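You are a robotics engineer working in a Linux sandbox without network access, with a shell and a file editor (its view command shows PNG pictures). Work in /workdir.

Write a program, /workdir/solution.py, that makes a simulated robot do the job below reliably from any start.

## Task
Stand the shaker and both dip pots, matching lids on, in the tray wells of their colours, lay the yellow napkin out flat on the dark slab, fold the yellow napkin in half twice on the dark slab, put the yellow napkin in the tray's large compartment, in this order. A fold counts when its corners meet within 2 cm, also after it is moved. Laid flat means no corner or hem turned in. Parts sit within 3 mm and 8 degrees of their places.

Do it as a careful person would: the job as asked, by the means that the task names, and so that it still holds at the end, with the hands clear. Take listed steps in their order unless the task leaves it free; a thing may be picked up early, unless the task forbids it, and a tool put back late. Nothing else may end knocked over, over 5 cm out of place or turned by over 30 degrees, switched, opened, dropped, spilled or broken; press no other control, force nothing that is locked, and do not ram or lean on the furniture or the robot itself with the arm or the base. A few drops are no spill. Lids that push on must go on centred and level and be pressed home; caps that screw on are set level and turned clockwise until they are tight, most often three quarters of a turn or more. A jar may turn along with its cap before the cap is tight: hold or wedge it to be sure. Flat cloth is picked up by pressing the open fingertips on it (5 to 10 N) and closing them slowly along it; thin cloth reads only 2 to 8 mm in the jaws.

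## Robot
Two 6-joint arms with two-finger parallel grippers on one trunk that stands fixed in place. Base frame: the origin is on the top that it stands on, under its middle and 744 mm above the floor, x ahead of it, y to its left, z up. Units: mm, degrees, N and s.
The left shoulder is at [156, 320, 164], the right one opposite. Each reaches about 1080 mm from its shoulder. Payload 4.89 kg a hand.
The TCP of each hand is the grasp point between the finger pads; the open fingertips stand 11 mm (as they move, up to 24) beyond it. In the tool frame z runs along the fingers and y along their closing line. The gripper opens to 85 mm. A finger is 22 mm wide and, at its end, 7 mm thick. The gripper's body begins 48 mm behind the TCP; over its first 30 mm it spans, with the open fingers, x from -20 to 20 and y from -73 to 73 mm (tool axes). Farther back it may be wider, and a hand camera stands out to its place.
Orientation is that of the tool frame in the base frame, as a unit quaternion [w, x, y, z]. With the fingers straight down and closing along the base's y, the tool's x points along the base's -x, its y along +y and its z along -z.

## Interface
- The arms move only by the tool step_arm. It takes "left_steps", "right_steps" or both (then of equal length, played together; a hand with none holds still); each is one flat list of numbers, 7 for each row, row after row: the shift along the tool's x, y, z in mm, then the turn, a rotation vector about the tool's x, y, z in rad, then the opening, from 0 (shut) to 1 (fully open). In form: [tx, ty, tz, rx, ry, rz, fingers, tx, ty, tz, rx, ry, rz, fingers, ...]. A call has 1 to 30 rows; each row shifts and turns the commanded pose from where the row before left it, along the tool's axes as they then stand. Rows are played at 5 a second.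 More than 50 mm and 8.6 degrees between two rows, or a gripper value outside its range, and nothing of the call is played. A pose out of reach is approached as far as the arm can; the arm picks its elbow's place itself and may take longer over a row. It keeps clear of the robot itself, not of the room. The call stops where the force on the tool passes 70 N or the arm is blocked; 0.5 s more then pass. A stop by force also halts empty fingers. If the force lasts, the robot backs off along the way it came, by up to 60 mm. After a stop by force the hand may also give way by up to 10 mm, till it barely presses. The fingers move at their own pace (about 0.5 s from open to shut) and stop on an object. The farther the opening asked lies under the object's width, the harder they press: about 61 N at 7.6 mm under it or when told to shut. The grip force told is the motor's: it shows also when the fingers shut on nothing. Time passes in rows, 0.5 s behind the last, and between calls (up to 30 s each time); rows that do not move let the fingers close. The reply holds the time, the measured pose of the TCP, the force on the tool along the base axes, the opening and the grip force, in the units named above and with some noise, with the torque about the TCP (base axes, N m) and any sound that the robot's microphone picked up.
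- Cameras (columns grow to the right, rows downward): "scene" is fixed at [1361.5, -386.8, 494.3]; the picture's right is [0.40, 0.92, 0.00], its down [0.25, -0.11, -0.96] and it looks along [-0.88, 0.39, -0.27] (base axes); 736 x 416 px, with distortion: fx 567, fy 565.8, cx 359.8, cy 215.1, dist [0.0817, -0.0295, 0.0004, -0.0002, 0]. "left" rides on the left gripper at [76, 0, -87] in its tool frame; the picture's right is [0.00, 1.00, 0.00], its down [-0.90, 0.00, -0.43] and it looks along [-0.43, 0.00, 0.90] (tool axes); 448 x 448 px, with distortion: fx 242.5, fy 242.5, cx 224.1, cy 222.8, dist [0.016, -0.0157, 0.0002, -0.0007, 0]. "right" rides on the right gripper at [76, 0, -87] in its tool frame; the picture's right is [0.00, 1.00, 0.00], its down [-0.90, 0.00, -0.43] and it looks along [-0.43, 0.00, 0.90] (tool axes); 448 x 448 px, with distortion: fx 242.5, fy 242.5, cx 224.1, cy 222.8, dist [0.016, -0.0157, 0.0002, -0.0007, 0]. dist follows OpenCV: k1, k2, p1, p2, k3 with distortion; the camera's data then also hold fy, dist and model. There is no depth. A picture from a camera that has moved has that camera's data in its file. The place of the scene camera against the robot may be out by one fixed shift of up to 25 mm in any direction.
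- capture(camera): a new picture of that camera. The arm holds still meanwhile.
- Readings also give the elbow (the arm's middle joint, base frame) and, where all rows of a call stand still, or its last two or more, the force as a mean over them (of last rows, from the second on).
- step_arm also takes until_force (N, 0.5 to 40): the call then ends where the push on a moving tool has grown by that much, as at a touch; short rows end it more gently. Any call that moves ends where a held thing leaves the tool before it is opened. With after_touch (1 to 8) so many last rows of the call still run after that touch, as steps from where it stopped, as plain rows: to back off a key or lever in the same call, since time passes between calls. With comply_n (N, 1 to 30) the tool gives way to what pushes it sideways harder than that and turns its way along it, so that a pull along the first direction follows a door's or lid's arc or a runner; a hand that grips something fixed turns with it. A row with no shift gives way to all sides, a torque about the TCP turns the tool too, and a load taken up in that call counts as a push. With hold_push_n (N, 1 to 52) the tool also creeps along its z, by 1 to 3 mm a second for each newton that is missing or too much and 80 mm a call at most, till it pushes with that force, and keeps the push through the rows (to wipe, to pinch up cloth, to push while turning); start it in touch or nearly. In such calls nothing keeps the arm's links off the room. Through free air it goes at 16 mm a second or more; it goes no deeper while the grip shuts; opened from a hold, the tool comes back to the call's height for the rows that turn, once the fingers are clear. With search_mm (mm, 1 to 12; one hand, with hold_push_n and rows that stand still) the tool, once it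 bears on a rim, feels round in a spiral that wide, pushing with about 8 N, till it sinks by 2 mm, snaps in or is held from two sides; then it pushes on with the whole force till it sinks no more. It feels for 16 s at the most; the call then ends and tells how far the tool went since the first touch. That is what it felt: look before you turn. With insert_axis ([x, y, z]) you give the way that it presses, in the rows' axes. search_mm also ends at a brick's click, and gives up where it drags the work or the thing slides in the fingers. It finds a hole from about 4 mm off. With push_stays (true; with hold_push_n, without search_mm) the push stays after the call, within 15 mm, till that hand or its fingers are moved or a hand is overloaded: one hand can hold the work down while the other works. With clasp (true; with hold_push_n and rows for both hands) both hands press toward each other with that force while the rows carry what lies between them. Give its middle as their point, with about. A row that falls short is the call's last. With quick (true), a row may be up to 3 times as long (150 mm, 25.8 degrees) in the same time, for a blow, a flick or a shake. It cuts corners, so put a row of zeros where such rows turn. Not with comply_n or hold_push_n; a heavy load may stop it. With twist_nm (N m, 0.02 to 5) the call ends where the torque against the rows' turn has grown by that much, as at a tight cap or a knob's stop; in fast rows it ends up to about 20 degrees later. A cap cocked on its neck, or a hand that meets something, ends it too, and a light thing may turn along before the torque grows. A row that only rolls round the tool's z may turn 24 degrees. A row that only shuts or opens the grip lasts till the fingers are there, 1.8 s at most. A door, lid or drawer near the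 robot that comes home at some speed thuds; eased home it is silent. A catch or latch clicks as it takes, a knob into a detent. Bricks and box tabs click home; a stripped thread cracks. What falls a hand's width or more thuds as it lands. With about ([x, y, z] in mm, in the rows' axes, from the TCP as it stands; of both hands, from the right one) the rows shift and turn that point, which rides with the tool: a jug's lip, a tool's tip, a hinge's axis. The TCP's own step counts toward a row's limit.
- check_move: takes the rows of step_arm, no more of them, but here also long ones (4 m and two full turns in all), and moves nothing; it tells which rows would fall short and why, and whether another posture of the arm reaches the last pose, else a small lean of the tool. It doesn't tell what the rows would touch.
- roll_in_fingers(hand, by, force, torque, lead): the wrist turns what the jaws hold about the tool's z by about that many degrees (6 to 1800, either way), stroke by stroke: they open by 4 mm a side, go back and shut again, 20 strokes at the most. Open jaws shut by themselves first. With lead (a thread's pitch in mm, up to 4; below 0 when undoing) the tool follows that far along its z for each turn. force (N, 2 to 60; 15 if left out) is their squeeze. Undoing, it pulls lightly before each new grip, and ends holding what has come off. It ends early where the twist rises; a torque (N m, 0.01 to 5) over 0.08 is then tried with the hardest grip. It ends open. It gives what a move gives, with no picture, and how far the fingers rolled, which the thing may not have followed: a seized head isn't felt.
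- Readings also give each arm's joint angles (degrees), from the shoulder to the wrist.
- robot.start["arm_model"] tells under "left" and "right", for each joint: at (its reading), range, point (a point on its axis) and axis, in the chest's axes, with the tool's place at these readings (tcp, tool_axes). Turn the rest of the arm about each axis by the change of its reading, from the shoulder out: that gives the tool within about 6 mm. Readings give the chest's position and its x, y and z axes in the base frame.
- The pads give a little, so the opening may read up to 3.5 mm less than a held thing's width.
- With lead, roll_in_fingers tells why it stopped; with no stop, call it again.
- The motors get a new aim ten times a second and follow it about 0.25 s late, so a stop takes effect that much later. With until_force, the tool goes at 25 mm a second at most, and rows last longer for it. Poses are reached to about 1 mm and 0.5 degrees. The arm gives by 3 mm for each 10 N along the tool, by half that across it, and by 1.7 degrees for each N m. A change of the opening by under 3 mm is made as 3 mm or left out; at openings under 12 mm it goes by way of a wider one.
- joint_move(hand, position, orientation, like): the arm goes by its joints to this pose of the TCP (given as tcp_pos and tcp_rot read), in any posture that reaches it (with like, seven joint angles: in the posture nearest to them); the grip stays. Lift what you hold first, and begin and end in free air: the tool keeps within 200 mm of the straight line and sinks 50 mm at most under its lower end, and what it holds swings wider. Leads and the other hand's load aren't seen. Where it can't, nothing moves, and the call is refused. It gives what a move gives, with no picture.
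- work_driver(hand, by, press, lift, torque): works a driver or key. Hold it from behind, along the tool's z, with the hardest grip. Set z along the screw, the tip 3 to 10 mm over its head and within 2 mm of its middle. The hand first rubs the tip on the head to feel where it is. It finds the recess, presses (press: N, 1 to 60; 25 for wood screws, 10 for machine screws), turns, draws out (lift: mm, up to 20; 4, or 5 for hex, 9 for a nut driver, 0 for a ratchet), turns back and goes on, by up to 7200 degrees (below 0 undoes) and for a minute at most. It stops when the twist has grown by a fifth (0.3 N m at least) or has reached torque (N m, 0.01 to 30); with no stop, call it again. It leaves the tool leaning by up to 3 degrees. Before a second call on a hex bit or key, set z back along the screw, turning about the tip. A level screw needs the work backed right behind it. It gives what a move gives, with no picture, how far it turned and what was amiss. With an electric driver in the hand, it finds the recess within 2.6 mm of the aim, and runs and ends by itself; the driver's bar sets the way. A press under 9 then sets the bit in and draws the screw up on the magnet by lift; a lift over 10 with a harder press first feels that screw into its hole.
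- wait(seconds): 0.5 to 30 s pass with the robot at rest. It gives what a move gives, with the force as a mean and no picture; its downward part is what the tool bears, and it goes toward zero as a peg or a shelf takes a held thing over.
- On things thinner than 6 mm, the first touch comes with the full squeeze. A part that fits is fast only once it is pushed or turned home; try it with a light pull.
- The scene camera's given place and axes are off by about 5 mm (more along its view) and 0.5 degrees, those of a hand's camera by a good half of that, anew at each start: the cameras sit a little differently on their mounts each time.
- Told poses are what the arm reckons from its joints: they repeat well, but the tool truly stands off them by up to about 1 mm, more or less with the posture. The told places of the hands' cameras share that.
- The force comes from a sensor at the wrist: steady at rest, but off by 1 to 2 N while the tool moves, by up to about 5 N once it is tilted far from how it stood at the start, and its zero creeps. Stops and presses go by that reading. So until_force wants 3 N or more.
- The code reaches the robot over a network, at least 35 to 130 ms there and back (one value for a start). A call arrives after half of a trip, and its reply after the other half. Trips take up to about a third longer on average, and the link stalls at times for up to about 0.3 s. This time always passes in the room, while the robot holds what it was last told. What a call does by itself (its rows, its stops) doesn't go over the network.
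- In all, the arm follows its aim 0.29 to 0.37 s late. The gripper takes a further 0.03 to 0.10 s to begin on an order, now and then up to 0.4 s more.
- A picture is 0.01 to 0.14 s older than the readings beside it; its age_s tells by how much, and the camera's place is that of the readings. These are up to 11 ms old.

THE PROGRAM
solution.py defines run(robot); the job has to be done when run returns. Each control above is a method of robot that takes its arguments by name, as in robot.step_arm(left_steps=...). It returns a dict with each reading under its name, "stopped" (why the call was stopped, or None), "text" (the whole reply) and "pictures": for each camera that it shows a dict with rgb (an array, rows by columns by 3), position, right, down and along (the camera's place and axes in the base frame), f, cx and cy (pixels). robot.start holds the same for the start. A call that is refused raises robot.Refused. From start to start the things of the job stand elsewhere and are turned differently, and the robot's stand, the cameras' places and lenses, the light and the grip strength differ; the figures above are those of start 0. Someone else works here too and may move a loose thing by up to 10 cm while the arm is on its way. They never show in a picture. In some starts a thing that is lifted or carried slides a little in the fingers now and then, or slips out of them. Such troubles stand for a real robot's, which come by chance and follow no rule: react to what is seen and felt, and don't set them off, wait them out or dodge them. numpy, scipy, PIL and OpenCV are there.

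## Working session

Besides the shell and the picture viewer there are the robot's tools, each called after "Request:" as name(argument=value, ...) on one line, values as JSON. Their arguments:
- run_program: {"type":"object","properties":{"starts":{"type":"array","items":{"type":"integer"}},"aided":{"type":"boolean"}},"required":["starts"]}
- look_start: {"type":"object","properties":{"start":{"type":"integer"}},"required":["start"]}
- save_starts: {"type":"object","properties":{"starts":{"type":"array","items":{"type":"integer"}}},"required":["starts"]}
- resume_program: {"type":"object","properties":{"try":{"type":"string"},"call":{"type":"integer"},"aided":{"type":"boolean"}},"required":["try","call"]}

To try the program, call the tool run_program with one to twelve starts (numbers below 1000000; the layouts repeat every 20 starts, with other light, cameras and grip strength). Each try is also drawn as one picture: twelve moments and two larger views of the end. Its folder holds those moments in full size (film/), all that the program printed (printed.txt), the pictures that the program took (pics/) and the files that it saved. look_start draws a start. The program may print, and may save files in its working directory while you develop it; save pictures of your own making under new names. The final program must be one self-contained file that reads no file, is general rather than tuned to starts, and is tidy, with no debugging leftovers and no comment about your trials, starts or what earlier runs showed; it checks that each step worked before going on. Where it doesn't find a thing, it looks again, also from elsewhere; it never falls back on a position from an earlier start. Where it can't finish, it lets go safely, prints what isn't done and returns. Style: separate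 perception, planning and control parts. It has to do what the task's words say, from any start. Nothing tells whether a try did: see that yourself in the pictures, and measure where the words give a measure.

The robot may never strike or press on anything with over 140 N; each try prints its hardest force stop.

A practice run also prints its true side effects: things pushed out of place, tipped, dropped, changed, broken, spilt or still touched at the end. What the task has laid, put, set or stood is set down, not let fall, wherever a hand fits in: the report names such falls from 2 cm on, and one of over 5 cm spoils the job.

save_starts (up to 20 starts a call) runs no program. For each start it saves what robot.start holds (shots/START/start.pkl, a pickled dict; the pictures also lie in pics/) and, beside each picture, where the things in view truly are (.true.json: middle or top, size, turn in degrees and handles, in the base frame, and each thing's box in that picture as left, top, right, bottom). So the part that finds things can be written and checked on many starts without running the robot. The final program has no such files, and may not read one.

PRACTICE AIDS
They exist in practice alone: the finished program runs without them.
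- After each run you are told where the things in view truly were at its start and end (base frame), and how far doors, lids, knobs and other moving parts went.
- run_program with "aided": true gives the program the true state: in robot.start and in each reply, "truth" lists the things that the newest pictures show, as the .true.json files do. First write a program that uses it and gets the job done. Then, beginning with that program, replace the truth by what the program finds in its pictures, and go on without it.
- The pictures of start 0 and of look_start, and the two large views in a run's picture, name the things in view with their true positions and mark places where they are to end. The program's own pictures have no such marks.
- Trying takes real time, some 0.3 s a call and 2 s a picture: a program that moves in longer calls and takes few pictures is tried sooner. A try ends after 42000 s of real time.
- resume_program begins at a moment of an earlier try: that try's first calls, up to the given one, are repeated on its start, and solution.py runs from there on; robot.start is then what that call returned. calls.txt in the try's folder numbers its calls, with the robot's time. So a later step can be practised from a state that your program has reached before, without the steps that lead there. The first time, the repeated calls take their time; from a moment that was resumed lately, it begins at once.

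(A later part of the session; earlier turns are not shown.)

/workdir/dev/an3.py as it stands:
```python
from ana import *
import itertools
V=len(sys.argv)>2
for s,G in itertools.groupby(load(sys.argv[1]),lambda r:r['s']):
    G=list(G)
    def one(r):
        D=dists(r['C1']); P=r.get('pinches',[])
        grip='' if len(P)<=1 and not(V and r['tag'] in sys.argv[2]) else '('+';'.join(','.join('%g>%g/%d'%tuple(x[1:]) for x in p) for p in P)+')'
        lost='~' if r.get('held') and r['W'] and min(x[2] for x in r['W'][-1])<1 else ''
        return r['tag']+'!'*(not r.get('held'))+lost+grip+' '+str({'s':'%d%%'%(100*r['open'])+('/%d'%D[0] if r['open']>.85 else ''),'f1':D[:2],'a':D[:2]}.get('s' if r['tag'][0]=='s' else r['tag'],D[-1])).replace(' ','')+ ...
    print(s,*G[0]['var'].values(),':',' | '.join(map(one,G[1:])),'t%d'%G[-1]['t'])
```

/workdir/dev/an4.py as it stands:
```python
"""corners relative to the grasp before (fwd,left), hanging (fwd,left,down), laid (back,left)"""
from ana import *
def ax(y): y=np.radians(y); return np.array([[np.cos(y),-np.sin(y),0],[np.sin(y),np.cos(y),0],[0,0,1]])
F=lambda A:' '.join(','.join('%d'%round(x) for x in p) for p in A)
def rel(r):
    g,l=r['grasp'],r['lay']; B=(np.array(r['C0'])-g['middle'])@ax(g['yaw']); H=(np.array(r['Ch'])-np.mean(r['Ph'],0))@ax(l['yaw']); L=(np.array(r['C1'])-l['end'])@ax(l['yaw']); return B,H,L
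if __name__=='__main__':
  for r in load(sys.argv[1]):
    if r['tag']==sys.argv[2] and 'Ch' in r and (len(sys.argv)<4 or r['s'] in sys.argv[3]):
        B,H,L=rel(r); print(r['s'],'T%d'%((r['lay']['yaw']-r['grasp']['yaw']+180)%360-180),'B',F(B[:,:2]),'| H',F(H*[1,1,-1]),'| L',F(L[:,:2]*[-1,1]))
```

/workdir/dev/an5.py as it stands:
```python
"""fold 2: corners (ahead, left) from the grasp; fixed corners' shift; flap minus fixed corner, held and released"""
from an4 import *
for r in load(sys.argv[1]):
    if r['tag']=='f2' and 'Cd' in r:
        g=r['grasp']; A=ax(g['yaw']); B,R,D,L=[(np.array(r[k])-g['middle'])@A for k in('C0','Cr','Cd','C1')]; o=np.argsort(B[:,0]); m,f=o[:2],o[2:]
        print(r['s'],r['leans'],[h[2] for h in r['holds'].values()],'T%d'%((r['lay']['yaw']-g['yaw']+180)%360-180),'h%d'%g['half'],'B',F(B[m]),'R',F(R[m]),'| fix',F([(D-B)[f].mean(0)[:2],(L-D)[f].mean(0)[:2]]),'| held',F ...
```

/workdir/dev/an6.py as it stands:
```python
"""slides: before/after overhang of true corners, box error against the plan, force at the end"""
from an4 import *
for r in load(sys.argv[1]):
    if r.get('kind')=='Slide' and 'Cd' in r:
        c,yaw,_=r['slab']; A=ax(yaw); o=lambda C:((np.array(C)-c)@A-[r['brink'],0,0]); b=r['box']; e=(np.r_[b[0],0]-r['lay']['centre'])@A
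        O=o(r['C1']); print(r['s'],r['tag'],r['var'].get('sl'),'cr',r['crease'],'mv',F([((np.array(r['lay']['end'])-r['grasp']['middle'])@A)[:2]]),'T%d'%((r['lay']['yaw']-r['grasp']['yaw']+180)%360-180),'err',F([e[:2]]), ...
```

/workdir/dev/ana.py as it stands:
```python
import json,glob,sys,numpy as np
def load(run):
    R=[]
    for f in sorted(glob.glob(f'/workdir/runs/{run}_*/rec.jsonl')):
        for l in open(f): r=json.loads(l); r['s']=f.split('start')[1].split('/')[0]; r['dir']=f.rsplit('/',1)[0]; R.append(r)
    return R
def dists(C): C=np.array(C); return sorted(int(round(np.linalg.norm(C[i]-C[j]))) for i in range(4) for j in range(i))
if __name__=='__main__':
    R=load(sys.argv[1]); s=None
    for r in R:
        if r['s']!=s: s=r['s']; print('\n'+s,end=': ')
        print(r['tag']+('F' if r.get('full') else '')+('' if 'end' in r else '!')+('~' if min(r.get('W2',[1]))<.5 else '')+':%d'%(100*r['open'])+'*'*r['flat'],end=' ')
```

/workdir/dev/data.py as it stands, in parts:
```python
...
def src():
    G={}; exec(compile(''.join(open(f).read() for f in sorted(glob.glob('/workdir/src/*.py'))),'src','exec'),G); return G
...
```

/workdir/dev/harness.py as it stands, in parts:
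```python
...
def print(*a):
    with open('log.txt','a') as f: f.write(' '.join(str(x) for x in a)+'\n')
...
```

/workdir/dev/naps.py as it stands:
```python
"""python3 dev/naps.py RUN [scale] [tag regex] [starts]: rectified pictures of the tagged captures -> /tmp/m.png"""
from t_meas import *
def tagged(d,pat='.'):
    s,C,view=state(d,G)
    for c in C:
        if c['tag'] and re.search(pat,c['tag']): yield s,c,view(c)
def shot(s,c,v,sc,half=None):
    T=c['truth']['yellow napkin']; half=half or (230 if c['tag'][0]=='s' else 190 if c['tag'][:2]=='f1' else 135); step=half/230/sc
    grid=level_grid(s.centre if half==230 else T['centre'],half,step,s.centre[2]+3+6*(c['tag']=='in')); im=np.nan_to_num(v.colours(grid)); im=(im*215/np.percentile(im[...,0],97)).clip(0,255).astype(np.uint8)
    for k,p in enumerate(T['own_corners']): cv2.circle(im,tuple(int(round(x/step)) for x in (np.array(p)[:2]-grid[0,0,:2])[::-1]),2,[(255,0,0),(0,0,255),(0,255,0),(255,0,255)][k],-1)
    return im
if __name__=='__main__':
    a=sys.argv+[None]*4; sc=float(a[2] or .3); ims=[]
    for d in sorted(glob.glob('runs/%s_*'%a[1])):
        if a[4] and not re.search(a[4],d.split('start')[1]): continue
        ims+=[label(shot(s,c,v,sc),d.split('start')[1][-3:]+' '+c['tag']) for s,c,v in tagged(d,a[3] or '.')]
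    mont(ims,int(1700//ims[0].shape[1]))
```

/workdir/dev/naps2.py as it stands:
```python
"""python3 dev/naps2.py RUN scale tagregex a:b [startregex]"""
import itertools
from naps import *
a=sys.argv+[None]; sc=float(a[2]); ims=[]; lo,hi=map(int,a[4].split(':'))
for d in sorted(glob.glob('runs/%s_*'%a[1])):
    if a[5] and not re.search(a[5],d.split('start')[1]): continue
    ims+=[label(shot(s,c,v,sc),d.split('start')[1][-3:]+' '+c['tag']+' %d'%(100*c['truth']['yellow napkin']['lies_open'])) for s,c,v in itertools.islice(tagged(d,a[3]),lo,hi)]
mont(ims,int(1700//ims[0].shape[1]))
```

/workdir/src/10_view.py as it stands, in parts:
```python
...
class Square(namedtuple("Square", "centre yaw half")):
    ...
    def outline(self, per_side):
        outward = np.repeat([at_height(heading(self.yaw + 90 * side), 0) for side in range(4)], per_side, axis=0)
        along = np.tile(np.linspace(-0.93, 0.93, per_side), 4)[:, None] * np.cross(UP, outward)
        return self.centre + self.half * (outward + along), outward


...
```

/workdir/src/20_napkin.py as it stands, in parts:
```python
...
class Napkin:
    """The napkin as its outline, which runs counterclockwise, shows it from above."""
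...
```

Request:
run_program(starts=[960,996,1005,1022,1047,1075,1089,1112,1134,1146,1163,1184], aided=true)

```text
start 960: the program ran to its end; ended at 1058 s after 541 calls; force stops 0; side effects: none; picture: runs/032_start960/film.png
truly, at the start (base frame, mm): bamboo tasting tray middle [371.0, 497.0, 5.0], turned -59.0 degrees; salsa pot middle [-82.0, -144.0, 16.0], turned 50.0 degrees; salsa pot lid middle [80.0, -99.0, 8.0], turned -134.0 degrees; guacamole pot middle [105.0, -299.0, 16.0], turned -128.0 degrees; guacamole pot lid middle [194.0, -242.0, 8.0], turned -53.0 degrees; pepper shaker middle [-87.0, 60.0, 24.0], turned -142.0 degrees; yellow napkin middle [242.0, 128.0, 1.0], its own corners [[304.0, 209.0, -3.0], [441.0, 174.0, -4.0], [328.0, 133.0, -2.0], [105.0, 13.0, -3.0]], 43% lying open; dark slab top [222.0, 125.0, -4.0], turned -122.0 degrees; tray's large compartment top [335.0, 476.0, 1.0], turned -59.0 degrees
truly, at the end (base frame, mm): bamboo tasting tray middle [371.0, 498.0, 5.0], turned -59.0 degrees; salsa pot middle [429.0, 619.0, 21.0], turned 30.0 degrees; salsa pot lid middle [429.0, 619.0, 47.0], turned -134.0 degrees; guacamole pot middle [504.0, 491.0, 21.0], turned 81.0 degrees; guacamole pot lid middle [504.0, 490.0, 47.0], turned 87.0 degrees; pepper shaker middle [-24.0, 85.0, 24.0], turned -143.0 degrees; yellow napkin middle [312.0, 474.0, 8.0], its own corners [[320.0, 374.0, 5.0], [315.0, 365.0, 2.0], [313.0, 365.0, 2.0], [306.0, 368.0, 3.0]], 23% lying open; dark slab top [222.0, 125.0, -4.0], turned -122.0 degrees; tray's large compartment top [335.0, 476.0, 1.0], turned -59.0 degrees

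start 996: the program ran to its end; ended at 1020 s after 481 calls; force stops 0; side effects: none; picture: runs/032_start996/film.png
truly, at the start (base frame, mm): bamboo tasting tray middle [216.0, 193.0, 7.0], turned -89.0 degrees; salsa pot middle [224.0, -494.0, 19.0], turned 10.0 degrees; salsa pot lid middle [-4.0, -259.0, 11.0], turned 55.0 degrees; guacamole pot middle [274.0, -637.0, 19.0], turned -171.0 degrees; guacamole pot lid middle [379.0, -445.0, 11.0], turned -37.0 degrees; pepper shaker middle [208.0, -389.0, 28.0], turned -48.0 degrees; yellow napkin middle [255.0, -134.0, 2.0], its own corners [[266.0, -33.0, -2.0], [401.0, 8.0, -3.0], [326.0, -85.0, -1.0], [198.0, -305.0, -2.0]], 43% lying open; dark slab top [261.0, -138.0, -3.0], turned -93.0 degrees; tray's large compartment top [169.0, 193.0, 3.0], turned -89.0 degrees; wooden rolling pin middle [-54.0, -961.0, 177.0], turned -85.0 degrees
truly, at the end (base frame, mm): bamboo tasting tray middle [215.0, 194.0, 7.0], turned -89.0 degrees; salsa pot middle [335.0, 278.0, 25.0], turned -70.0 degrees; salsa pot lid middle [335.0, 277.0, 54.0], turned -175.0 degrees; guacamole pot middle [339.0, 115.0, 25.0], turned 179.0 degrees; guacamole pot lid middle [338.0, 115.0, 54.0], turned -17.0 degrees; pepper shaker middle [337.0, 196.0, 34.0], turned -108.0 degrees; yellow napkin middle [321.0, 10.0, 10.0], its own corners [[228.0, -68.0, 0.0], [192.0, 39.0, -2.0], [471.0, -20.0, 7.0], [417.0, -55.0, -2.0]], 32% lying open; dark slab top [261.0, -138.0, -3.0], turned -93.0 degrees; tray's large compartment top [168.0, 193.0, 3.0], turned -89.0 degrees

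start 1005: the program ran to its end; ended at 961 s after 529 calls; force stops 0; side effects: none; picture: runs/032_start1005/film.png
truly, at the start (base frame, mm): bamboo tasting tray middle [463.0, 421.0, 4.0], turned 165.0 degrees; salsa pot middle [7.0, -131.0, 16.0], turned -96.0 degrees; salsa pot lid middle [219.0, -428.0, 8.0], turned 159.0 degrees; guacamole pot middle [333.0, -335.0, 16.0], turned -44.0 degrees; guacamole pot lid middle [149.0, -209.0, 8.0], turned 102.0 degrees; pepper shaker middle [407.0, -252.0, 25.0], turned 47.0 degrees; yellow napkin middle [297.0, 36.0, -1.0], its own corners [[315.0, 137.0, -5.0], [452.0, 169.0, -6.0], [372.0, 81.0, -4.0], [227.0, -129.0, -5.0]], 43% lying open; dark slab top [318.0, 6.0, -6.0], turned -100.0 degrees; tray's large compartment top [475.0, 466.0, 0.0], turned 165.0 degrees
truly, at the end (base frame, mm): bamboo tasting tray middle [463.0, 421.0, 4.0], turned 165.0 degrees; salsa pot middle [509.0, 282.0, 22.0], turned 154.0 degrees; salsa pot lid middle [508.0, 282.0, 50.0], turned 119.0 degrees; guacamole pot middle [354.0, 323.0, 22.0], turned -100.0 degrees; guacamole pot lid middle [353.0, 323.0, 50.0], turned -108.0 degrees; pepper shaker middle [432.0, 303.0, 31.0], turned 17.0 degrees; yellow napkin middle [349.0, -94.0, -1.0], its own corners [[175.0, -52.0, -5.0], [490.0, -65.0, 9.0], [450.0, -162.0, 14.0], [253.0, 53.0, 15.0]], 46% lying open; dark slab top [318.0, 6.0, -6.0], turned -100.0 degrees; tray's large compartment top [475.0, 466.0, 0.0], turned 165.0 degrees

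start 1022: the program ran to its end; ended at 757 s after 369 calls; force stops 0; side effects: none; picture: runs/032_start1022/film.png
truly, at the start (base frame, mm): bamboo tasting tray middle [295.0, 448.0, 7.0], turned 180.0 degrees; salsa pot middle [378.0, -238.0, 18.0], turned -100.0 degrees; salsa pot lid middle [160.0, -249.0, 11.0], turned -72.0 degrees; guacamole pot middle [115.0, -133.0, 18.0], turned -111.0 degrees; guacamole pot lid middle [216.0, -370.0, 11.0], turned 45.0 degrees; pepper shaker middle [18.0, -190.0, 26.0], turned 72.0 degrees; yellow napkin middle [248.0, 85.0, 4.0], its own corners [[270.0, 184.0, -1.0], [409.0, 209.0, -1.0], [324.0, 126.0, 1.0], [172.0, -79.0, -1.0]], 43% lying open; dark slab top [269.0, 64.0, -2.0], turned -101.0 degrees; tray's large compartment top [296.0, 490.0, 4.0], turned 180.0 degrees
truly, at the end (base frame, mm): bamboo tasting tray middle [295.0, 447.0, 7.0], turned 180.0 degrees; salsa pot middle [367.0, 336.0, 23.0], turned -130.0 degrees; salsa pot lid middle [366.0, 337.0, 49.0], turned 58.0 degrees; guacamole pot middle [222.0, 338.0, 23.0], turned -61.0 degrees; guacamole pot lid middle [223.0, 337.0, 49.0], turned -35.0 degrees; pepper shaker middle [295.0, 336.0, 32.0], turned -18.0 degrees; yellow napkin middle [326.0, 500.0, 22.0], its own corners [[357.0, 408.0, 12.0], [370.0, 409.0, 6.0], [364.0, 411.0, 7.0], [369.0, 433.0, 14.0]], 15% lying open; dark slab top [269.0, 64.0, -2.0], turned -101.0 degrees; tray's large compartment top [296.0, 489.0, 4.0], turned 180.0 degrees

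start 1047: the program ran to its end; ended at 828 s after 479 calls; force stops 0; side effects: none; picture: runs/032_start1047/film.png
truly, at the start (base frame, mm): bamboo tasting tray middle [310.0, 314.0, 2.0], turned 177.0 degrees; salsa pot middle [309.0, -326.0, 13.0], turned 110.0 degrees; salsa pot lid middle [560.0, -299.0, 5.0], turned -119.0 degrees; guacamole pot middle [473.0, -299.0, 13.0], turned 88.0 degrees; guacamole pot lid middle [182.0, -310.0, 5.0], turned -81.0 degrees; pepper shaker middle [450.0, -438.0, 21.0], turned -66.0 degrees; yellow napkin middle [313.0, -41.0, -2.0], its own corners [[306.0, 61.0, -7.0], [433.0, 124.0, -7.0], [375.0, 20.0, -5.0], [283.0, -219.0, -6.0]], 44% lying open; dark slab top [324.0, -70.0, -8.0], turned -88.0 degrees; tray's large compartment top [313.0, 358.0, -2.0], turned 177.0 degrees
truly, at the end (base frame, mm): bamboo tasting tray middle [311.0, 314.0, 2.0], turned 177.0 degrees; salsa pot middle [379.0, 195.0, 18.0], turned 55.0 degrees; salsa pot lid middle [379.0, 194.0, 45.0], turned -170.0 degrees; guacamole pot middle [229.0, 205.0, 18.0], turned -22.0 degrees; guacamole pot lid middle [228.0, 205.0, 45.0], turned -161.0 degrees; pepper shaker middle [304.0, 201.0, 27.0], turned -157.0 degrees; yellow napkin middle [404.0, -160.0, 2.0], its own corners [[228.0, -249.0, -7.0], [439.0, -77.0, -3.0], [461.0, -278.0, 16.0], [362.0, -12.0, 20.0]], 37% lying open; dark slab top [324.0, -70.0, -8.0], turned -88.0 degrees

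start 1075: the program ran to its end; ended at 918 s after 533 calls; force stops 0; side effects: none; picture: runs/032_start1075/film.png
truly, at the start (base frame, mm): bamboo tasting tray middle [295.0, 412.0, 1.0], turned -156.0 degrees; salsa pot middle [394.0, -447.0, 12.0], turned 70.0 degrees; salsa pot lid middle [495.0, -461.0, 4.0], turned 96.0 degrees; guacamole pot middle [476.0, -316.0, 12.0], turned -3.0 degrees; guacamole pot lid middle [375.0, -297.0, 4.0], turned 92.0 degrees; pepper shaker middle [245.0, -348.0, 21.0], turned 85.0 degrees; yellow napkin middle [327.0, -14.0, -4.0], its own corners [[315.0, 87.0, -9.0], [439.0, 156.0, -9.0], [386.0, 49.0, -7.0], [308.0, -193.0, -8.0]], 44% lying open; dark slab top [302.0, -7.0, -10.0], turned -84.0 degrees; tray's large compartment top [277.0, 454.0, -4.0], turned -156.0 degrees
truly, at the end (base frame, mm): bamboo tasting tray middle [292.0, 410.0, 1.0], turned -157.0 degrees; salsa pot middle [414.0, 331.0, 18.0], turned -46.0 degrees; salsa pot lid middle [413.0, 330.0, 46.0], turned 93.0 degrees; guacamole pot middle [266.0, 268.0, 18.0], turned -98.0 degrees; guacamole pot lid middle [267.0, 267.0, 46.0], turned 22.0 degrees; pepper shaker middle [341.0, 299.0, 27.0], turned 6.0 degrees; yellow napkin middle [458.0, -1.0, -22.0], its own corners [[362.0, -194.0, -9.0], [551.0, -125.0, -118.0], [535.0, 185.0, -73.0], [312.0, 113.0, -9.0]], 71% lying open; dark slab top [302.0, -7.0, -10.0], turned -84.0 degrees; tray's large compartment top [274.0, 452.0, -4.0], turned -157.0 degrees

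start 1089: the program ran to its end; ended at 899 s after 483 calls; force stops 0; side effects: none; picture: runs/032_start1089/film.png
truly, at the start (base frame, mm): bamboo tasting tray middle [323.0, 432.0, 1.0], turned -102.0 degrees; salsa pot middle [409.0, -265.0, 12.0], turned -143.0 degrees; salsa pot lid middle [321.0, -407.0, 4.0], turned 134.0 degrees; guacamole pot middle [431.0, -389.0, 12.0], turned 157.0 degrees; guacamole pot lid middle [156.0, -314.0, 4.0], turned 41.0 degrees; pepper shaker middle [313.0, -288.0, 21.0], turned 127.0 degrees; yellow napkin middle [323.0, 13.0, -4.0], its own corners [[328.0, 116.0, -9.0], [461.0, 162.0, -9.0], [391.0, 68.0, -7.0], [277.0, -161.0, -8.0]], 43% lying open; dark slab top [313.0, 25.0, -10.0], turned -96.0 degrees; tray's large compartment top [278.0, 441.0, -3.0], turned -102.0 degrees
truly, at the end (base frame, mm): bamboo tasting tray middle [323.0, 432.0, 1.0], turned -102.0 degrees; salsa pot middle [457.0, 485.0, 18.0], turned 147.0 degrees; salsa pot lid middle [457.0, 485.0, 46.0], turned -56.0 degrees; guacamole pot middle [424.0, 329.0, 18.0], turned -56.0 degrees; guacamole pot lid middle [423.0, 330.0, 50.0], turned -73.0 degrees; pepper shaker middle [440.0, 406.0, 27.0], turned -94.0 degrees; yellow napkin middle [328.0, 16.0, -4.0], its own corners [[212.0, -143.0, -8.0], [415.0, -61.0, -6.0], [465.0, 170.0, -9.0], [260.0, 159.0, -9.0]], 59% lying open; dark slab top [313.0, 25.0, -10.0], turned -96.0 degrees; tray's large compartment top [278.0, 441.0, -3.0], turned -102.0 degrees

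start 1112: the program ran to its end; ended at 1329 s after 695 calls; force stops 0; side effects: none; picture: runs/032_start1112/film.png
truly, at the start (base frame, mm): bamboo tasting tray middle [336.0, 546.0, 2.0], turned -148.0 degrees; salsa pot middle [465.0, -173.0, 13.0], turned 68.0 degrees; salsa pot lid middle [124.0, -119.0, 6.0], turned 42.0 degrees; guacamole pot middle [268.0, -163.0, 13.0], turned -88.0 degrees; guacamole pot lid middle [370.0, -119.0, 6.0], turned 81.0 degrees; pepper shaker middle [114.0, -239.0, 22.0], turned 132.0 degrees; yellow napkin middle [297.0, 162.0, -2.0], its own corners [[301.0, 264.0, -6.0], [434.0, 312.0, -7.0], [365.0, 216.0, -5.0], [252.0, -12.0, -6.0]], 44% lying open; dark slab top [312.0, 144.0, -8.0], turned -92.0 degrees; tray's large compartment top [312.0, 583.0, -2.0], turned -148.0 degrees
truly, at the end (base frame, mm): bamboo tasting tray middle [335.0, 546.0, 2.0], turned -148.0 degrees; salsa pot middle [461.0, 488.0, 19.0], turned 159.0 degrees; salsa pot lid middle [461.0, 487.0, 46.0], turned 53.0 degrees; guacamole pot middle [332.0, 408.0, 19.0], turned 5.0 degrees; guacamole pot lid middle [332.0, 407.0, 46.0], turned 40.0 degrees; pepper shaker middle [111.0, -269.0, 14.0], turned -148.0 degrees; yellow napkin middle [404.0, -1.0, -4.0], its own corners [[365.0, 98.0, -1.0], [360.0, 104.0, -7.0], [371.0, 92.0, -6.0], [371.0, 97.0, 9.0]], 27% lying open; dark slab top [312.0, 144.0, -8.0], turned -92.0 degrees; tray's large compartment top [311.0, 583.0, -2.0], turned -148.0 degrees

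start 1134: the program ran to its end; ended at 1038 s after 559 calls; force stops 0; side effects: none; picture: runs/032_start1134/film.png
truly, at the start (base frame, mm): bamboo tasting tray middle [340.0, 462.0, 9.0], turned -35.0 degrees; salsa pot middle [297.0, -421.0, 19.0], turned -149.0 degrees; salsa pot lid middle [479.0, -225.0, 12.0], turned 147.0 degrees; guacamole pot middle [411.0, -441.0, 19.0], turned 160.0 degrees; guacamole pot lid middle [418.0, -335.0, 12.0], turned -110.0 degrees; pepper shaker middle [95.0, -279.0, 27.0], turned -41.0 degrees; yellow napkin middle [295.0, 32.0, 5.0], its own corners [[286.0, 133.0, 1.0], [412.0, 200.0, 0.0], [356.0, 94.0, 2.0], [270.0, -146.0, 1.0]], 44% lying open; dark slab top [331.0, 31.0, -1.0], turned -96.0 degrees; tray's large compartment top [316.0, 428.0, 5.0], turned -35.0 degrees
truly, at the end (base frame, mm): bamboo tasting tray middle [339.0, 464.0, 9.0], turned -35.0 degrees; salsa pot middle [342.0, 596.0, 25.0], turned 22.0 degrees; salsa pot lid middle [342.0, 596.0, 50.0], turned 76.0 degrees; guacamole pot middle [461.0, 513.0, 25.0], turned 40.0 degrees; guacamole pot lid middle [460.0, 514.0, 50.0], turned 148.0 degrees; pepper shaker middle [402.0, 553.0, 33.0], turned -159.0 degrees; yellow napkin middle [366.0, 32.0, 4.0], its own corners [[578.0, 102.0, 1.0], [420.0, -168.0, 12.0], [165.0, -30.0, 1.0], [340.0, 185.0, 0.0]], 88% lying open; dark slab top [331.0, 31.0, -1.0], turned -96.0 degrees; tray's large compartment top [316.0, 430.0, 5.0], turned -35.0 degrees

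start 1146: the program ran to its end; ended at 728 s after 375 calls; force stops 0; side effects: none; picture: runs/032_start1146/film.png
truly, at the start (base frame, mm): bamboo tasting tray middle [334.0, 441.0, -1.0], turned 90.0 degrees; salsa pot middle [436.0, -158.0, 10.0], turned 157.0 degrees; salsa pot lid middle [182.0, -325.0, 3.0], turned -112.0 degrees; guacamole pot middle [258.0, -238.0, 10.0], turned -60.0 degrees; guacamole pot lid middle [206.0, -137.0, 3.0], turned 31.0 degrees; pepper shaker middle [453.0, -391.0, 18.0], turned 62.0 degrees; yellow napkin middle [376.0, 109.0, -4.0], its own corners [[390.0, 211.0, -9.0], [526.0, 248.0, -9.0], [449.0, 157.0, -7.0], [314.0, -60.0, -8.0]], 43% lying open; dark slab top [340.0, 89.0, -10.0], turned -96.0 degrees; tray's large compartment top [375.0, 441.0, -4.0], turned 90.0 degrees
truly, at the end (base frame, mm): bamboo tasting tray middle [334.0, 441.0, -1.0], turned 90.0 degrees; salsa pot middle [225.0, 369.0, 15.0], turned 76.0 degrees; salsa pot lid middle [225.0, 369.0, 41.0], turned 168.0 degrees; guacamole pot middle [224.0, 514.0, 15.0], turned -161.0 degrees; guacamole pot lid middle [223.0, 515.0, 41.0], turned -49.0 degrees; pepper shaker middle [226.0, 441.0, 24.0], turned -28.0 degrees; yellow napkin middle [406.0, 482.0, 11.0], its own corners [[446.0, 360.0, -4.0], [436.0, 361.0, -4.0], [435.0, 378.0, -4.0], [486.0, 619.0, 1.0]], 25% lying open; dark slab top [340.0, 89.0, -10.0], turned -96.0 degrees; tray's large compartment top [375.0, 441.0, -4.0], turned 90.0 degrees

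start 1163: the program ran to its end; ended at 880 s after 478 calls; force stops 0; side effects: none; picture: runs/032_start1163/film.png
truly, at the start (base frame, mm): bamboo tasting tray middle [333.0, 426.0, 7.0], turned 80.0 degrees; salsa pot middle [157.0, -191.0, 18.0], turned -175.0 degrees; salsa pot lid middle [303.0, -176.0, 10.0], turned 78.0 degrees; guacamole pot middle [440.0, -232.0, 18.0], turned -1.0 degrees; guacamole pot lid middle [411.0, -432.0, 10.0], turned 34.0 degrees; pepper shaker middle [313.0, -323.0, 28.0], turned 124.0 degrees; yellow napkin middle [249.0, 75.0, 1.0], its own corners [[246.0, 177.0, -3.0], [375.0, 234.0, -4.0], [313.0, 133.0, -1.0], [217.0, -102.0, -3.0]], 44% lying open; dark slab top [300.0, 54.0, -4.0], turned -93.0 degrees; tray's large compartment top [380.0, 419.0, 2.0], turned 80.0 degrees
truly, at the end (base frame, mm): bamboo tasting tray middle [331.0, 426.0, 7.0], turned 81.0 degrees; salsa pot middle [193.0, 365.0, 25.0], turned 149.0 degrees; salsa pot lid middle [193.0, 365.0, 54.0], turned 98.0 degrees; guacamole pot middle [220.0, 528.0, 25.0], turned -27.0 degrees; guacamole pot lid middle [219.0, 528.0, 54.0], turned -139.0 degrees; pepper shaker middle [209.0, 446.0, 34.0], turned 73.0 degrees; yellow napkin middle [364.0, 389.0, 11.0], its own corners [[444.0, 329.0, 3.0], [446.0, 332.0, 6.0], [445.0, 345.0, 6.0], [433.0, 328.0, 3.0]], 17% lying open; dark slab top [300.0, 54.0, -4.0], turned -93.0 degrees; tray's large compartment top [378.0, 419.0, 2.0], turned 81.0 degrees

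start 1184: the program ran to its end; ended at 953 s after 506 calls; force stops 0; side effects: none; picture: runs/032_start1184/film.png
truly, at the start (base frame, mm): bamboo tasting tray middle [379.0, 457.0, 5.0], turned 152.0 degrees; salsa pot middle [67.0, -159.0, 17.0], turned -101.0 degrees; salsa pot lid middle [173.0, -348.0, 9.0], turned -137.0 degrees; guacamole pot middle [434.0, -200.0, 17.0], turned -57.0 degrees; guacamole pot lid middle [344.0, -374.0, 9.0], turned 150.0 degrees; pepper shaker middle [221.0, -188.0, 26.0], turned -128.0 degrees; yellow napkin middle [263.0, 79.0, 1.0], its own corners [[279.0, 180.0, -4.0], [415.0, 213.0, -4.0], [336.0, 127.0, -2.0], [199.0, -89.0, -4.0]], 43% lying open; dark slab top [307.0, 65.0, -5.0], turned -96.0 degrees; tray's large compartment top [400.0, 498.0, 1.0], turned 152.0 degrees
truly, at the end (base frame, mm): bamboo tasting tray middle [379.0, 457.0, 5.0], turned 152.0 degrees; salsa pot middle [393.0, 313.0, 23.0], turned 130.0 degrees; salsa pot lid middle [394.0, 314.0, 51.0], turned 170.0 degrees; guacamole pot middle [253.0, 387.0, 23.0], turned -122.0 degrees; guacamole pot lid middle [254.0, 387.0, 51.0], turned 30.0 degrees; pepper shaker middle [323.0, 349.0, 32.0], turned 122.0 degrees; yellow napkin middle [474.0, -39.0, -3.0], its own corners [[396.0, -106.0, -4.0], [373.0, -98.0, -1.0], [395.0, -105.0, 0.0], [413.0, -91.0, -3.0]], 27% lying open; dark slab top [307.0, 65.0, -5.0], turned -96.0 degrees; tray's large compartment top [400.0, 498.0, 1.0], turned 152.0 degrees
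```

```bash
cd /workdir/dev && python3 an3.py 032 | sed 's/=0//g'; cd ..; grep -HE "^(napkin|grey|red|green|left|RIGID|nudge)" runs/032_*/log.txt | cut -c15-130 | sed 's/.log.txt//' | uniq -c; grep -c "left the tool" runs/032_*/log.txt | cut -c15- | tr '\n' ' '; python3 dev/naps2.py 032 0.36 '^s' 1:4
```

```text
1005 0 32 : s 68% | sl 66% | s 71% | sl 68% | sl 61% | sl 55% | sl 47% | s!(0>0/58,0>0/58;0>0/58,0>0/58;0>0/58,0>2/0) 46% | s!(2>2/8,0>0/59;2>2/7,0>0/58;2>1.7/7,0>2/0) 45% | s!(0>1.2/72,0>0/58;0>1.2/72,0>0/58;0>1.2/72,0>0/58) 43% | s 45% | s 46% t961
1022 1 24 : s 67% | sl 69% | sh 96%/315=1 | f1 [6,12]=2 | a [6,13]=2 | f2 15=3 | b 13=3 | b 12=3 | b 14=3 | in 28 t756
1047 0 28 : s 68% | sl 69% | sl 63% | sl 56% | sl 52% | s!(0>1.2/0,0>0/77;2>1.6/18,0>0/77;2>1.6/17,0>0/77) 48% | s!(2>1.6/14,0>0/77;2>1.6/14,2>0.8/12;2>1.6/15,0>0/76) 48% | s(0>0.8/96,0>0/77;0>2/1,0>2/3) 38% | s 46% | s 37% | s! 37% | s! 37% t827
1075 1 32 : s 67% | sl 63% | sl 56% | sl 49% | s!(0>0.4/79,2>1.5/42;0>0.4/78,0>1.5/41;0>0/62,0>1.5/41) 46% | s!(2>1.5/19,2>1.5/28;0>0/62,0>1.5/28;0>0/63,0>1.5/28) 46% | s 40% | s 81% | s 93%/240 | sl 91%/250 | sl 79% | sl 71% t918
1089 0 24 : s 63% | sl 67% | sl 63% | sl 55% | sl 50% | s!(0>0/36,0>0/36;0>2/0,2>2.3/0;0>2/0,0>1.6/44) 46% | s 40% | s 71% | s 78% | s 82% | s 75% | s~ 59% t899
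1112 1 28 : s 67% | sl 67% | s 67% | sl 66% | s 68% | sl 67% | sl 63% | s 94%/307=1 | f1 [8,13]=2 | a [13,14]=2 | f2 18=3 | b 21=3 t1329
1134 0 32 : s 65% | sl 65% | s 67% | sl 66% | s!(2>7.9/17,0>0/42;2>7.9/16,0>0/41;2>7.9/16,2>5.5/29) 60% | sl 47% | s(2>1.9/23,0>0/42;2>2.4/0,2>1.9/24;2>1.6/6,2>1.9/24) 41% | s~(2>1.9/18,2>1.6/18;2>1.9/18,2>1.9/32) 48% | s 55% | s 55% | s 69% | s 88%/252 t1038
1146 1 24 : s 68% | sl 69% | sh 95%/310=1 | f1 [16,24]=2 | a [16,26]=2 | f2 27=3 | b 24=3 | in 263 t728
1163 0 28 : s 66% | sl 65% | sl 60% | sl 54% | sl 47% | s 66% | s 95%/311=1 | f1 [9,11]=2 | a [8,10]=2 | f2 21=3 | b 21=3 | in 21=4 t879
1184 1 32 : s 66% | sl 63% | sl 56% | sl 48% | s!(0>0/71,0>0/71;0>0/72,0>0/72;2>1.9/34,0>0/70) 48% | s 68% | s 93%/307=1 | f1 [11,20]=2 | a [12,20]=2 | f2 42=3 | b 42=3 | b 41=3 t953
960 0 24 : s 68% | sl 66% | sh 98%/319=1 | f1 [2,6]=2 | a [2,5]=2 | a [2,12]=2 | f2 17=3 | b 16=3 | in 15 t1058
996 1 28 : s 68% | sl 69% | sl 66% | sl 56% | sl 50% | s(2>1.2/51,0>0/40;0>1.2/50,0>1.9/0;0>1.2/50,0>1.6/51) 65% | s 64% | s 65% | sl 66% | sh 94%/308=1 | f1!(0>0/41,2>1.9/26;2>1.9/25,0>1.9/25) [8,39] | s 32% t1019
      1 1005:red lid: the fingers didn't get round it
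      1 1005:red lid: the tray isn't to be seen
      1 1005:left []
      1 1005:RIGID 0.8/z6/t0 1.5/z6/t0 1.6/z6/t0 1.0/z42/t0 1.0/z42/t0
      1 1005:left ('laid out flat', 'folded once', 'folded twice', 'in the tray')
      1 1022:left []
      1 1022:RIGID 0.5/z6/t0 0.5/z6/t0 1.8/z6/t0 1.4/z39/t0 1.4/z39/t0
      1 1047:grey shaker: the fingers didn't get round it
      1 1047:nudge [1.  0.1 5.7] [-23.   8.   0.]
      1 1047:nudge [-0.1 -0.2  4.9] [-2.  5.  0.]
      1 1047:left []
      1 1047:RIGID 1.6/z6/t0 1.0/z6/t0 2.1/z6/t0 1.0/z40/t0 1.0/z40/t0
      2 1047:napkin: the arms don't reach it
      1 1047:left ('laid out flat', 'folded once', 'folded twice', 'in the tray')
      1 1075:nudge [-0.2  0.1  5. ] [-18.  -6.   0.]
      1 1075:nudge [-0.9 -0.4  5.2] [-10.  -4.   0.]
      1 1075:nudge [-2.5 -0.7  5.1] [-19.  -9.   0.]
      1 1075:nudge [-3.8 -1.4  5.2] [-17.  -6.   0.]
      1 1075:nudge [-5.2 -2.1  4.9] [-15.  -3.   0.]
      1 1075:nudge [-6.  -1.8  5.1] [9. 5. 0.]
      1 1075:nudge [-5.3 -1.7  5. ] [-22.   3.   0.]
      1 1075:nudge [-0.9 -0.7  6.7] [2. 1. 0.]
      1 1075:nudge [-0.8  0.3  3.1] [-1.  2.  0.]
      1 1075:left []
      1 1075:RIGID 1.9/z6/t0 3.0/z6/t0 1.0/z6/t0 1.4/z42/t0 1.4/z42/t0
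      1 1075:left ('laid out flat', 'folded once', 'folded twice', 'in the tray')
      1 1089:nudge [-0.1 -0.1  4.5] [-4. 11.  0.]
      1 1089:nudge [-0.7  1.5  4.5] [-6. 10.  0.]
      1 1089:nudge [-1.1  2.7  4.6] [-9.  7.  0.]
      1 1089:nudge [-2.5  3.3  4.8] [-6.  6.  0.]
      1 1089:left []
      1 1089:RIGID 1.5/z7/t0 1.3/z6/t0 1.2/z6/t0 0.0/z43/t0 1.4/z40/t10
      1 1089:left ('laid out flat', 'folded once', 'folded twice', 'in the tray')
      1 1112:grey shaker: the fingers didn't get round it
      1 1112:grey shaker: a move stopped in row 4 (left hand): the held thing left the tool; the commanded pose is n
      3 1112:grey shaker: the fingers didn't get round it
      1 1112:nudge [-0.3  0.1  5.3] [-11.  -2.   0.]
      1 1112:nudge [-1.4 -0.3  5.1] [  1. -13.   0.]
      1 1112:nudge [-1.9 -1.3  5.2] [-7. -2.  0.]
      1 1112:nudge [ 1.  -0.6  4.5] [-10.  -4.   0.]
      1 1112:nudge [-0.1 -0.6  4.2] [-0.  3.  0.]
      2 1112:green lid: a move stopped in row 5 (left hand): the held thing left the tool; the commanded pose is now
      1 1112:left [('grey', 'shaker')]
      1 1112:RIGID 771.7/z-14/t98 1.0/z6/t0 0.5/z6/t0 1.0/z41/t0 1.0/z41/t0
      1 1112:left ('in the tray',)
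      1 1134:grey shaker: a move stopped in row 6 (right hand): the held thing left the tool; the commanded pose is 
      1 1134:left []
      1 1134:RIGID 0.7/z6/t0 2.0/z6/t0 0.9/z6/t0 0.0/z39/t0 1.4/z39/t0
      1 1134:left ('laid out flat', 'folded once', 'folded twice', 'in the tray')
      1 1146:left []
      1 1146:RIGID 0.1/z6/t0 1.0/z6/t0 2.2/z6/t0 0.0/z38/t0 1.4/z38/t0
      1 1163:nudge [-0.1 -0.1  6.3] [-24.  -0.   0.]
      1 1163:nudge [-0.9  0.   6.1] [8. 5. 0.]
      1 1163:nudge [-0.4  0.1  6.5] [-11.   1.   0.]
      1 1163:nudge [-1.4  0.7  6.4] [-10.  -8.   0.]
      1 1163:nudge [-2.7 -0.6  6.4] [-2.  3.  0.]
      1 1163:red lid: the fingers didn't get round it
      1 1163:left []
      1 1163:RIGID 1.6/z6/t0 1.7/z6/t0 2.0/z6/t0 0.0/z44/t0 1.0/z44/t0
      1 1163:left ()
      1 1184:red lid: the fingers didn't get round it
      1 1184:nudge [-0.5  0.3  3.7] [-6.  4.  0.]
      1 1184:green lid: a move stopped in row 5 (right hand): the held thing left the tool; the commanded pose is no
      1 1184:nudge [0.9 0.1 3.2] [1. 2. 0.]
      1 1184:left []
      1 1184:RIGID 1.3/z6/t0 1.3/z6/t0 0.9/z6/t0 1.4/z43/t0 1.0/z43/t0
      1 1184:left ('in the tray',)
      1 960:grey shaker: the fingers didn't get round it
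      4 960:grey shaker: no arm reaches both it and its place
      1 960:left [('grey', 'shaker')]
      1 960:RIGID 679.7/z0/t0 1.3/z5/t0 2.2/z5/t0 0.0/z39/t0 1.0/z39/t0
      1 996:nudge [-1.4  0.   6.4] [ 4. -2.  0.]
      1 996:left []
      1 996:RIGID 1.3/z6/t0 2.4/z6/t0 1.1/z6/t0 1.0/z43/t0 1.0/z43/t0
      1 996:napkin: a move with the napkin fell short
      1 996:left ('laid out flat', 'folded once', 'folded twice', 'in the tray')
1005/log.txt:0 1022/log.txt:0 1047/log.txt:0 1075/log.txt:1 1089/log.txt:3 1112/log.txt:6 1134/log.txt:6 1146/log.txt:0 1163/log.txt:0 1184/log.txt:3 960/log.txt:0 996/log.txt:0 
```

View /tmp/m.png

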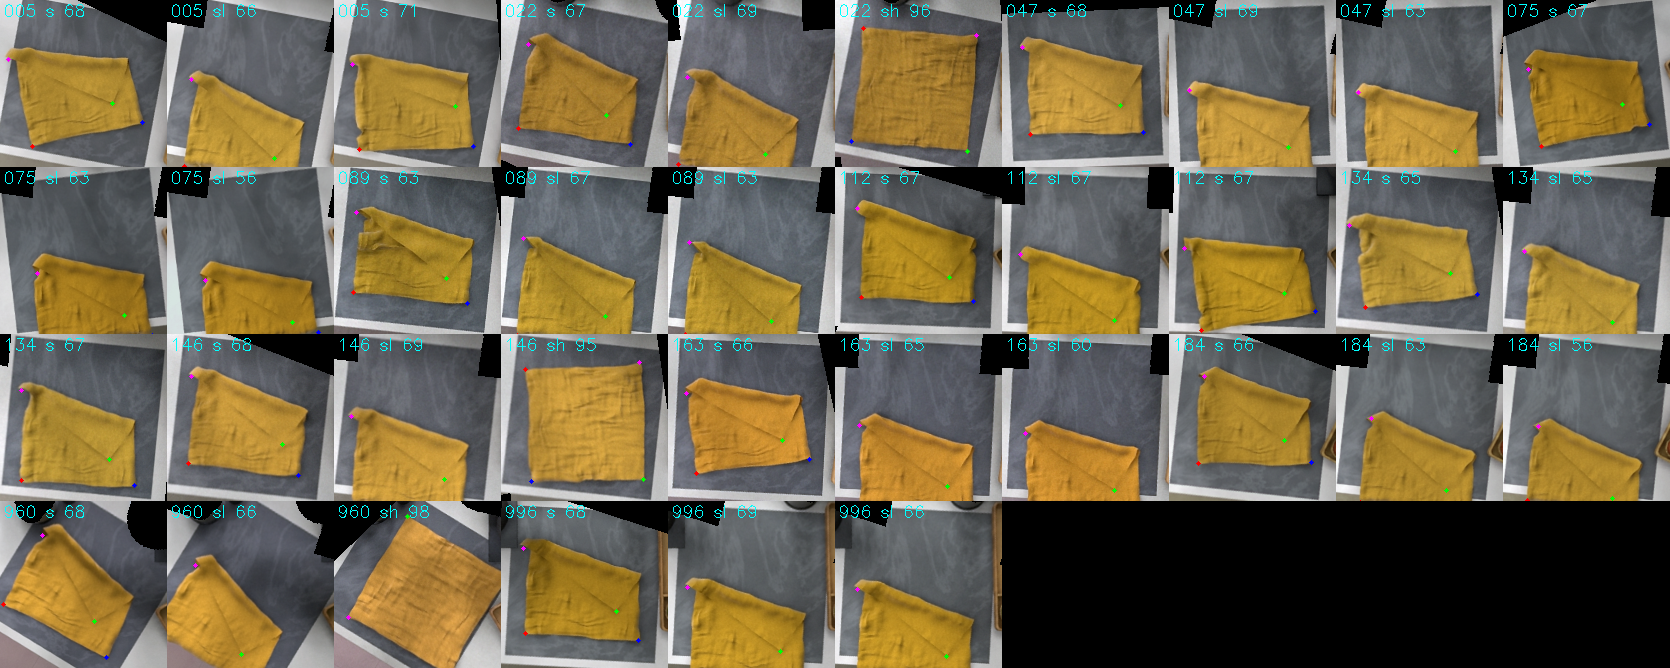

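```bash
cd /workdir/dev; cat > t_x.py <<'E'
from an4 import *
from data import *
G=src(); globals().update({k:v for k,v in G.items() if k not in('F',)})
seen={}
for r in load('032'):
    if r['tag']=='sl':
        seen[r['s']]=seen.get(r['s'],0)+1
        if seen[r['s']]>1: continue
        c,yaw,_=r['slab']; A=ax(yaw); o=lambda C:((np.array(C)-c)@A-[r['brink'],0,0]); O=o(r['C1']); n=Napkin(np.array(r['outline'])); P=o(np.c_[n.outline,0*n.outline[:,0]])
        vs=np.linspace(O[0,1],O[1,1],7)[[1,3,5]]; mv=np.array(r['lay']['end'])+(np.array(r['C0'])-r['grasp']['middle'])@ax(r['lay']['yaw']-r['grasp']['yaw']).T
        print(r['s'],r['var']['over'],'plan',F([o(mv)[:2,0]]),'true',F(O[:2][:,[0,2]]),'vis',[round(P[abs(P[:,1]-v)<3,0].max()) for v in vs],'F',F(r['Fd']))
E
python3 t_x.py; python3 an6.py 032 | grep -v " sl "; python3 an5.py 032; cd ..; python3 dev/naps2.py 032 0.5 '^(sh|f1|f2|in)' 0:4 '960|1022|1146|1163|1184|1112'
```

```text
1005 32 plan 38,29 true 25,-25 23,-16 vis [16, 12, 19] F -2,1,3 -1,1,6
1022 24 plan 30,24 true 28,-9 23,3 vis [22, 17, 23] F 0,1,1 0,0,4
1047 28 plan 31,25 true 25,-13 24,0 vis [22, 16, 27] F -1,0,3 -1,1,3
1075 32 plan 35,30 true 21,-27 25,-17 vis [10, 7, 16] F -2,0,6 0,0,4
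1089 24 plan 30,18 true 20,-21 16,-2 vis [15, 13, 21] F -1,0,4 -1,0,4
1112 28 plan 33,22 true 20,-24 20,-2 vis [17, 15, 26] F -1,0,8 0,0,4
1134 32 plan 33,29 true 23,-22 27,-2 vis [21, 15, 27] F -1,1,5 -1,1,3
1146 24 plan 30,15 true 28,-12 12,0 vis [22, 20, 22] F -1,-1,3 -2,0,5
1163 28 plan 35,22 true 16,-29 21,3 vis [10, 13, 22] F -1,0,7 -1,0,4
1184 32 plan 40,23 true 20,-30 25,-6 vis [8, 10, 19] F -2,0,6 -1,0,4
960 24 plan 30,23 true 23,-16 19,-7 vis [18, 15, 18] F 0,1,4 -1,1,5
996 28 plan 33,27 true 26,-8 27,4 vis [23, 18, 26] F -1,2,5 -1,0,0
1022 a None cr 1.0 mv 82,0 T0 err -3,0 -0.3 box 161,321 F -2,1,6 -1,0,4 over 24,0 19,0
1022 b None cr 1.0 mv 106,106 T89 err -19,-6 -16.1 box 165,164 F -1,-1,4 over -19,2 -23,9 -18,7 -28,1
1022 b None cr 1.0 mv 3,15 T16 err -12,-4 -9.3 box 164,163 F 0,0,5 over 0,2 -3,9 0,7 -8,1
1022 b None cr 1.0 mv 1,8 T9 err -4,-1 -3.2 box 165,164 F -1,0,5 over 17,2 15,9 18,7 9,0
1112 a None cr -1.0 mv 86,-26 T0 err -4,1 0.1 box 164,323 F -1,0,2 1,2,6 over 23,1 23,-12
1112 b None cr -1.0 mv 104,-82 T-91 err -79,-19 -22.4 box 168,166 F 0,1,5 over 
1146 a None cr 1.0 mv 73,2 T1 err -1,-1 0.6 box 169,326 F -1,0,5 -1,0,2 over 9,0 24,-2
1146 b None cr 1.0 mv 114,77 T85 err -1,4 -2.0 box 168,164 F -1,-1,4 over 15,0 16,10 -5,10 -1,0
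1163 a None cr 1.0 mv 90,0 T0 err -4,0 -0.4 box 163,319 F -2,0,8 -2,1,4 over 24,-5 17,-3
1163 b None cr 1.0 mv 99,83 T92 err 0,3 -2.5 box 162,165 F 0,-2,5 over 21,-4 24,2 22,2 11,-1
1184 a None cr 1.0 mv 92,0 T0 err -6,1 -0.2 box 165,321 F -1,0,4 -1,0,3 over 27,-6 19,-2
1184 b None cr 1.0 mv 98,81 T89 err -74,3 37.6 box 179,162 F 0,-2,3 over 
1184 b None cr 1.0 mv 111,34 T-37 err -2,-2 -1.0 box 179,162 F -2,0,5 over 
960 a None cr 1.0 mv 55,0 T0 err -7,9 -4.4 box 166,327 F 1,-1,0 -1,1,5 over 12,1 13,5
960 a None cr 1.0 mv 1,4 T4 err -1,1 -0.5 box 167,326 F -6,1,30 -1,-2,7 over 20,-7 23,3
960 b None cr 1.0 mv 110,86 T95 err -1,2 -0.2 box 165,164 F -1,-1,5 over 21,2 18,-4 20,-3 16,1
1022 [0, 10] [-15, 30] T0 h60 B -24,77,0 -19,75,0 R -14,76,31 -8,74,23 | fix 0,1 -1,1 | held -22,2,31 -25,0,23 | laid 2,4,8 -8,4,4 W [0.0, 0.0]
1112 [0, 40] [-15, -15] T0 h61 B -23,-67,-12 -23,-72,1 R -19,-66,28 -17,-70,28 | fix 0,0 4,0 | held -9,5,34 -12,2,28 | laid -1,3,14 -1,0,6 W [0.0, 0.0]
1146 [0, 25] [-15, -15] T1 h64 B -24,56,-2 -9,77,0 R -15,56,24 -5,78,18 | fix 1,0 3,1 | held -20,-15,28 -26,7,16 | laid -10,-13,10 -21,7,9 W [0.0, 0.0]
1163 [0, 40] [-15, -15] T0 h61 B -24,77,-5 -17,73,-3 R -19,74,29 -7,72,21 | fix 0,0 1,0 | held -16,6,32 -23,3,25 | laid -4,7,4 -17,5,4 W [0.0, 0.0]
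1184 [0, 40] [0, -30] T0 h62 B -27,73,-6 -19,65,-2 R -16,64,42 -7,60,24 | fix -12,-4 -2,0 | held 12,3,38 0,-1,24 | laid 32,5,2 13,4,4 W [0.0, 0.0]
960 [-20, -10] [-30, -15] T0 h63 B -23,69,3 -20,75,-7 R -7,66,30 -2,74,21 | fix 7,-1 0,0 | held -39,-7,30 -38,1,22 | laid 4,-4,0 -11,2,4 W [0.0, 0.0]
```

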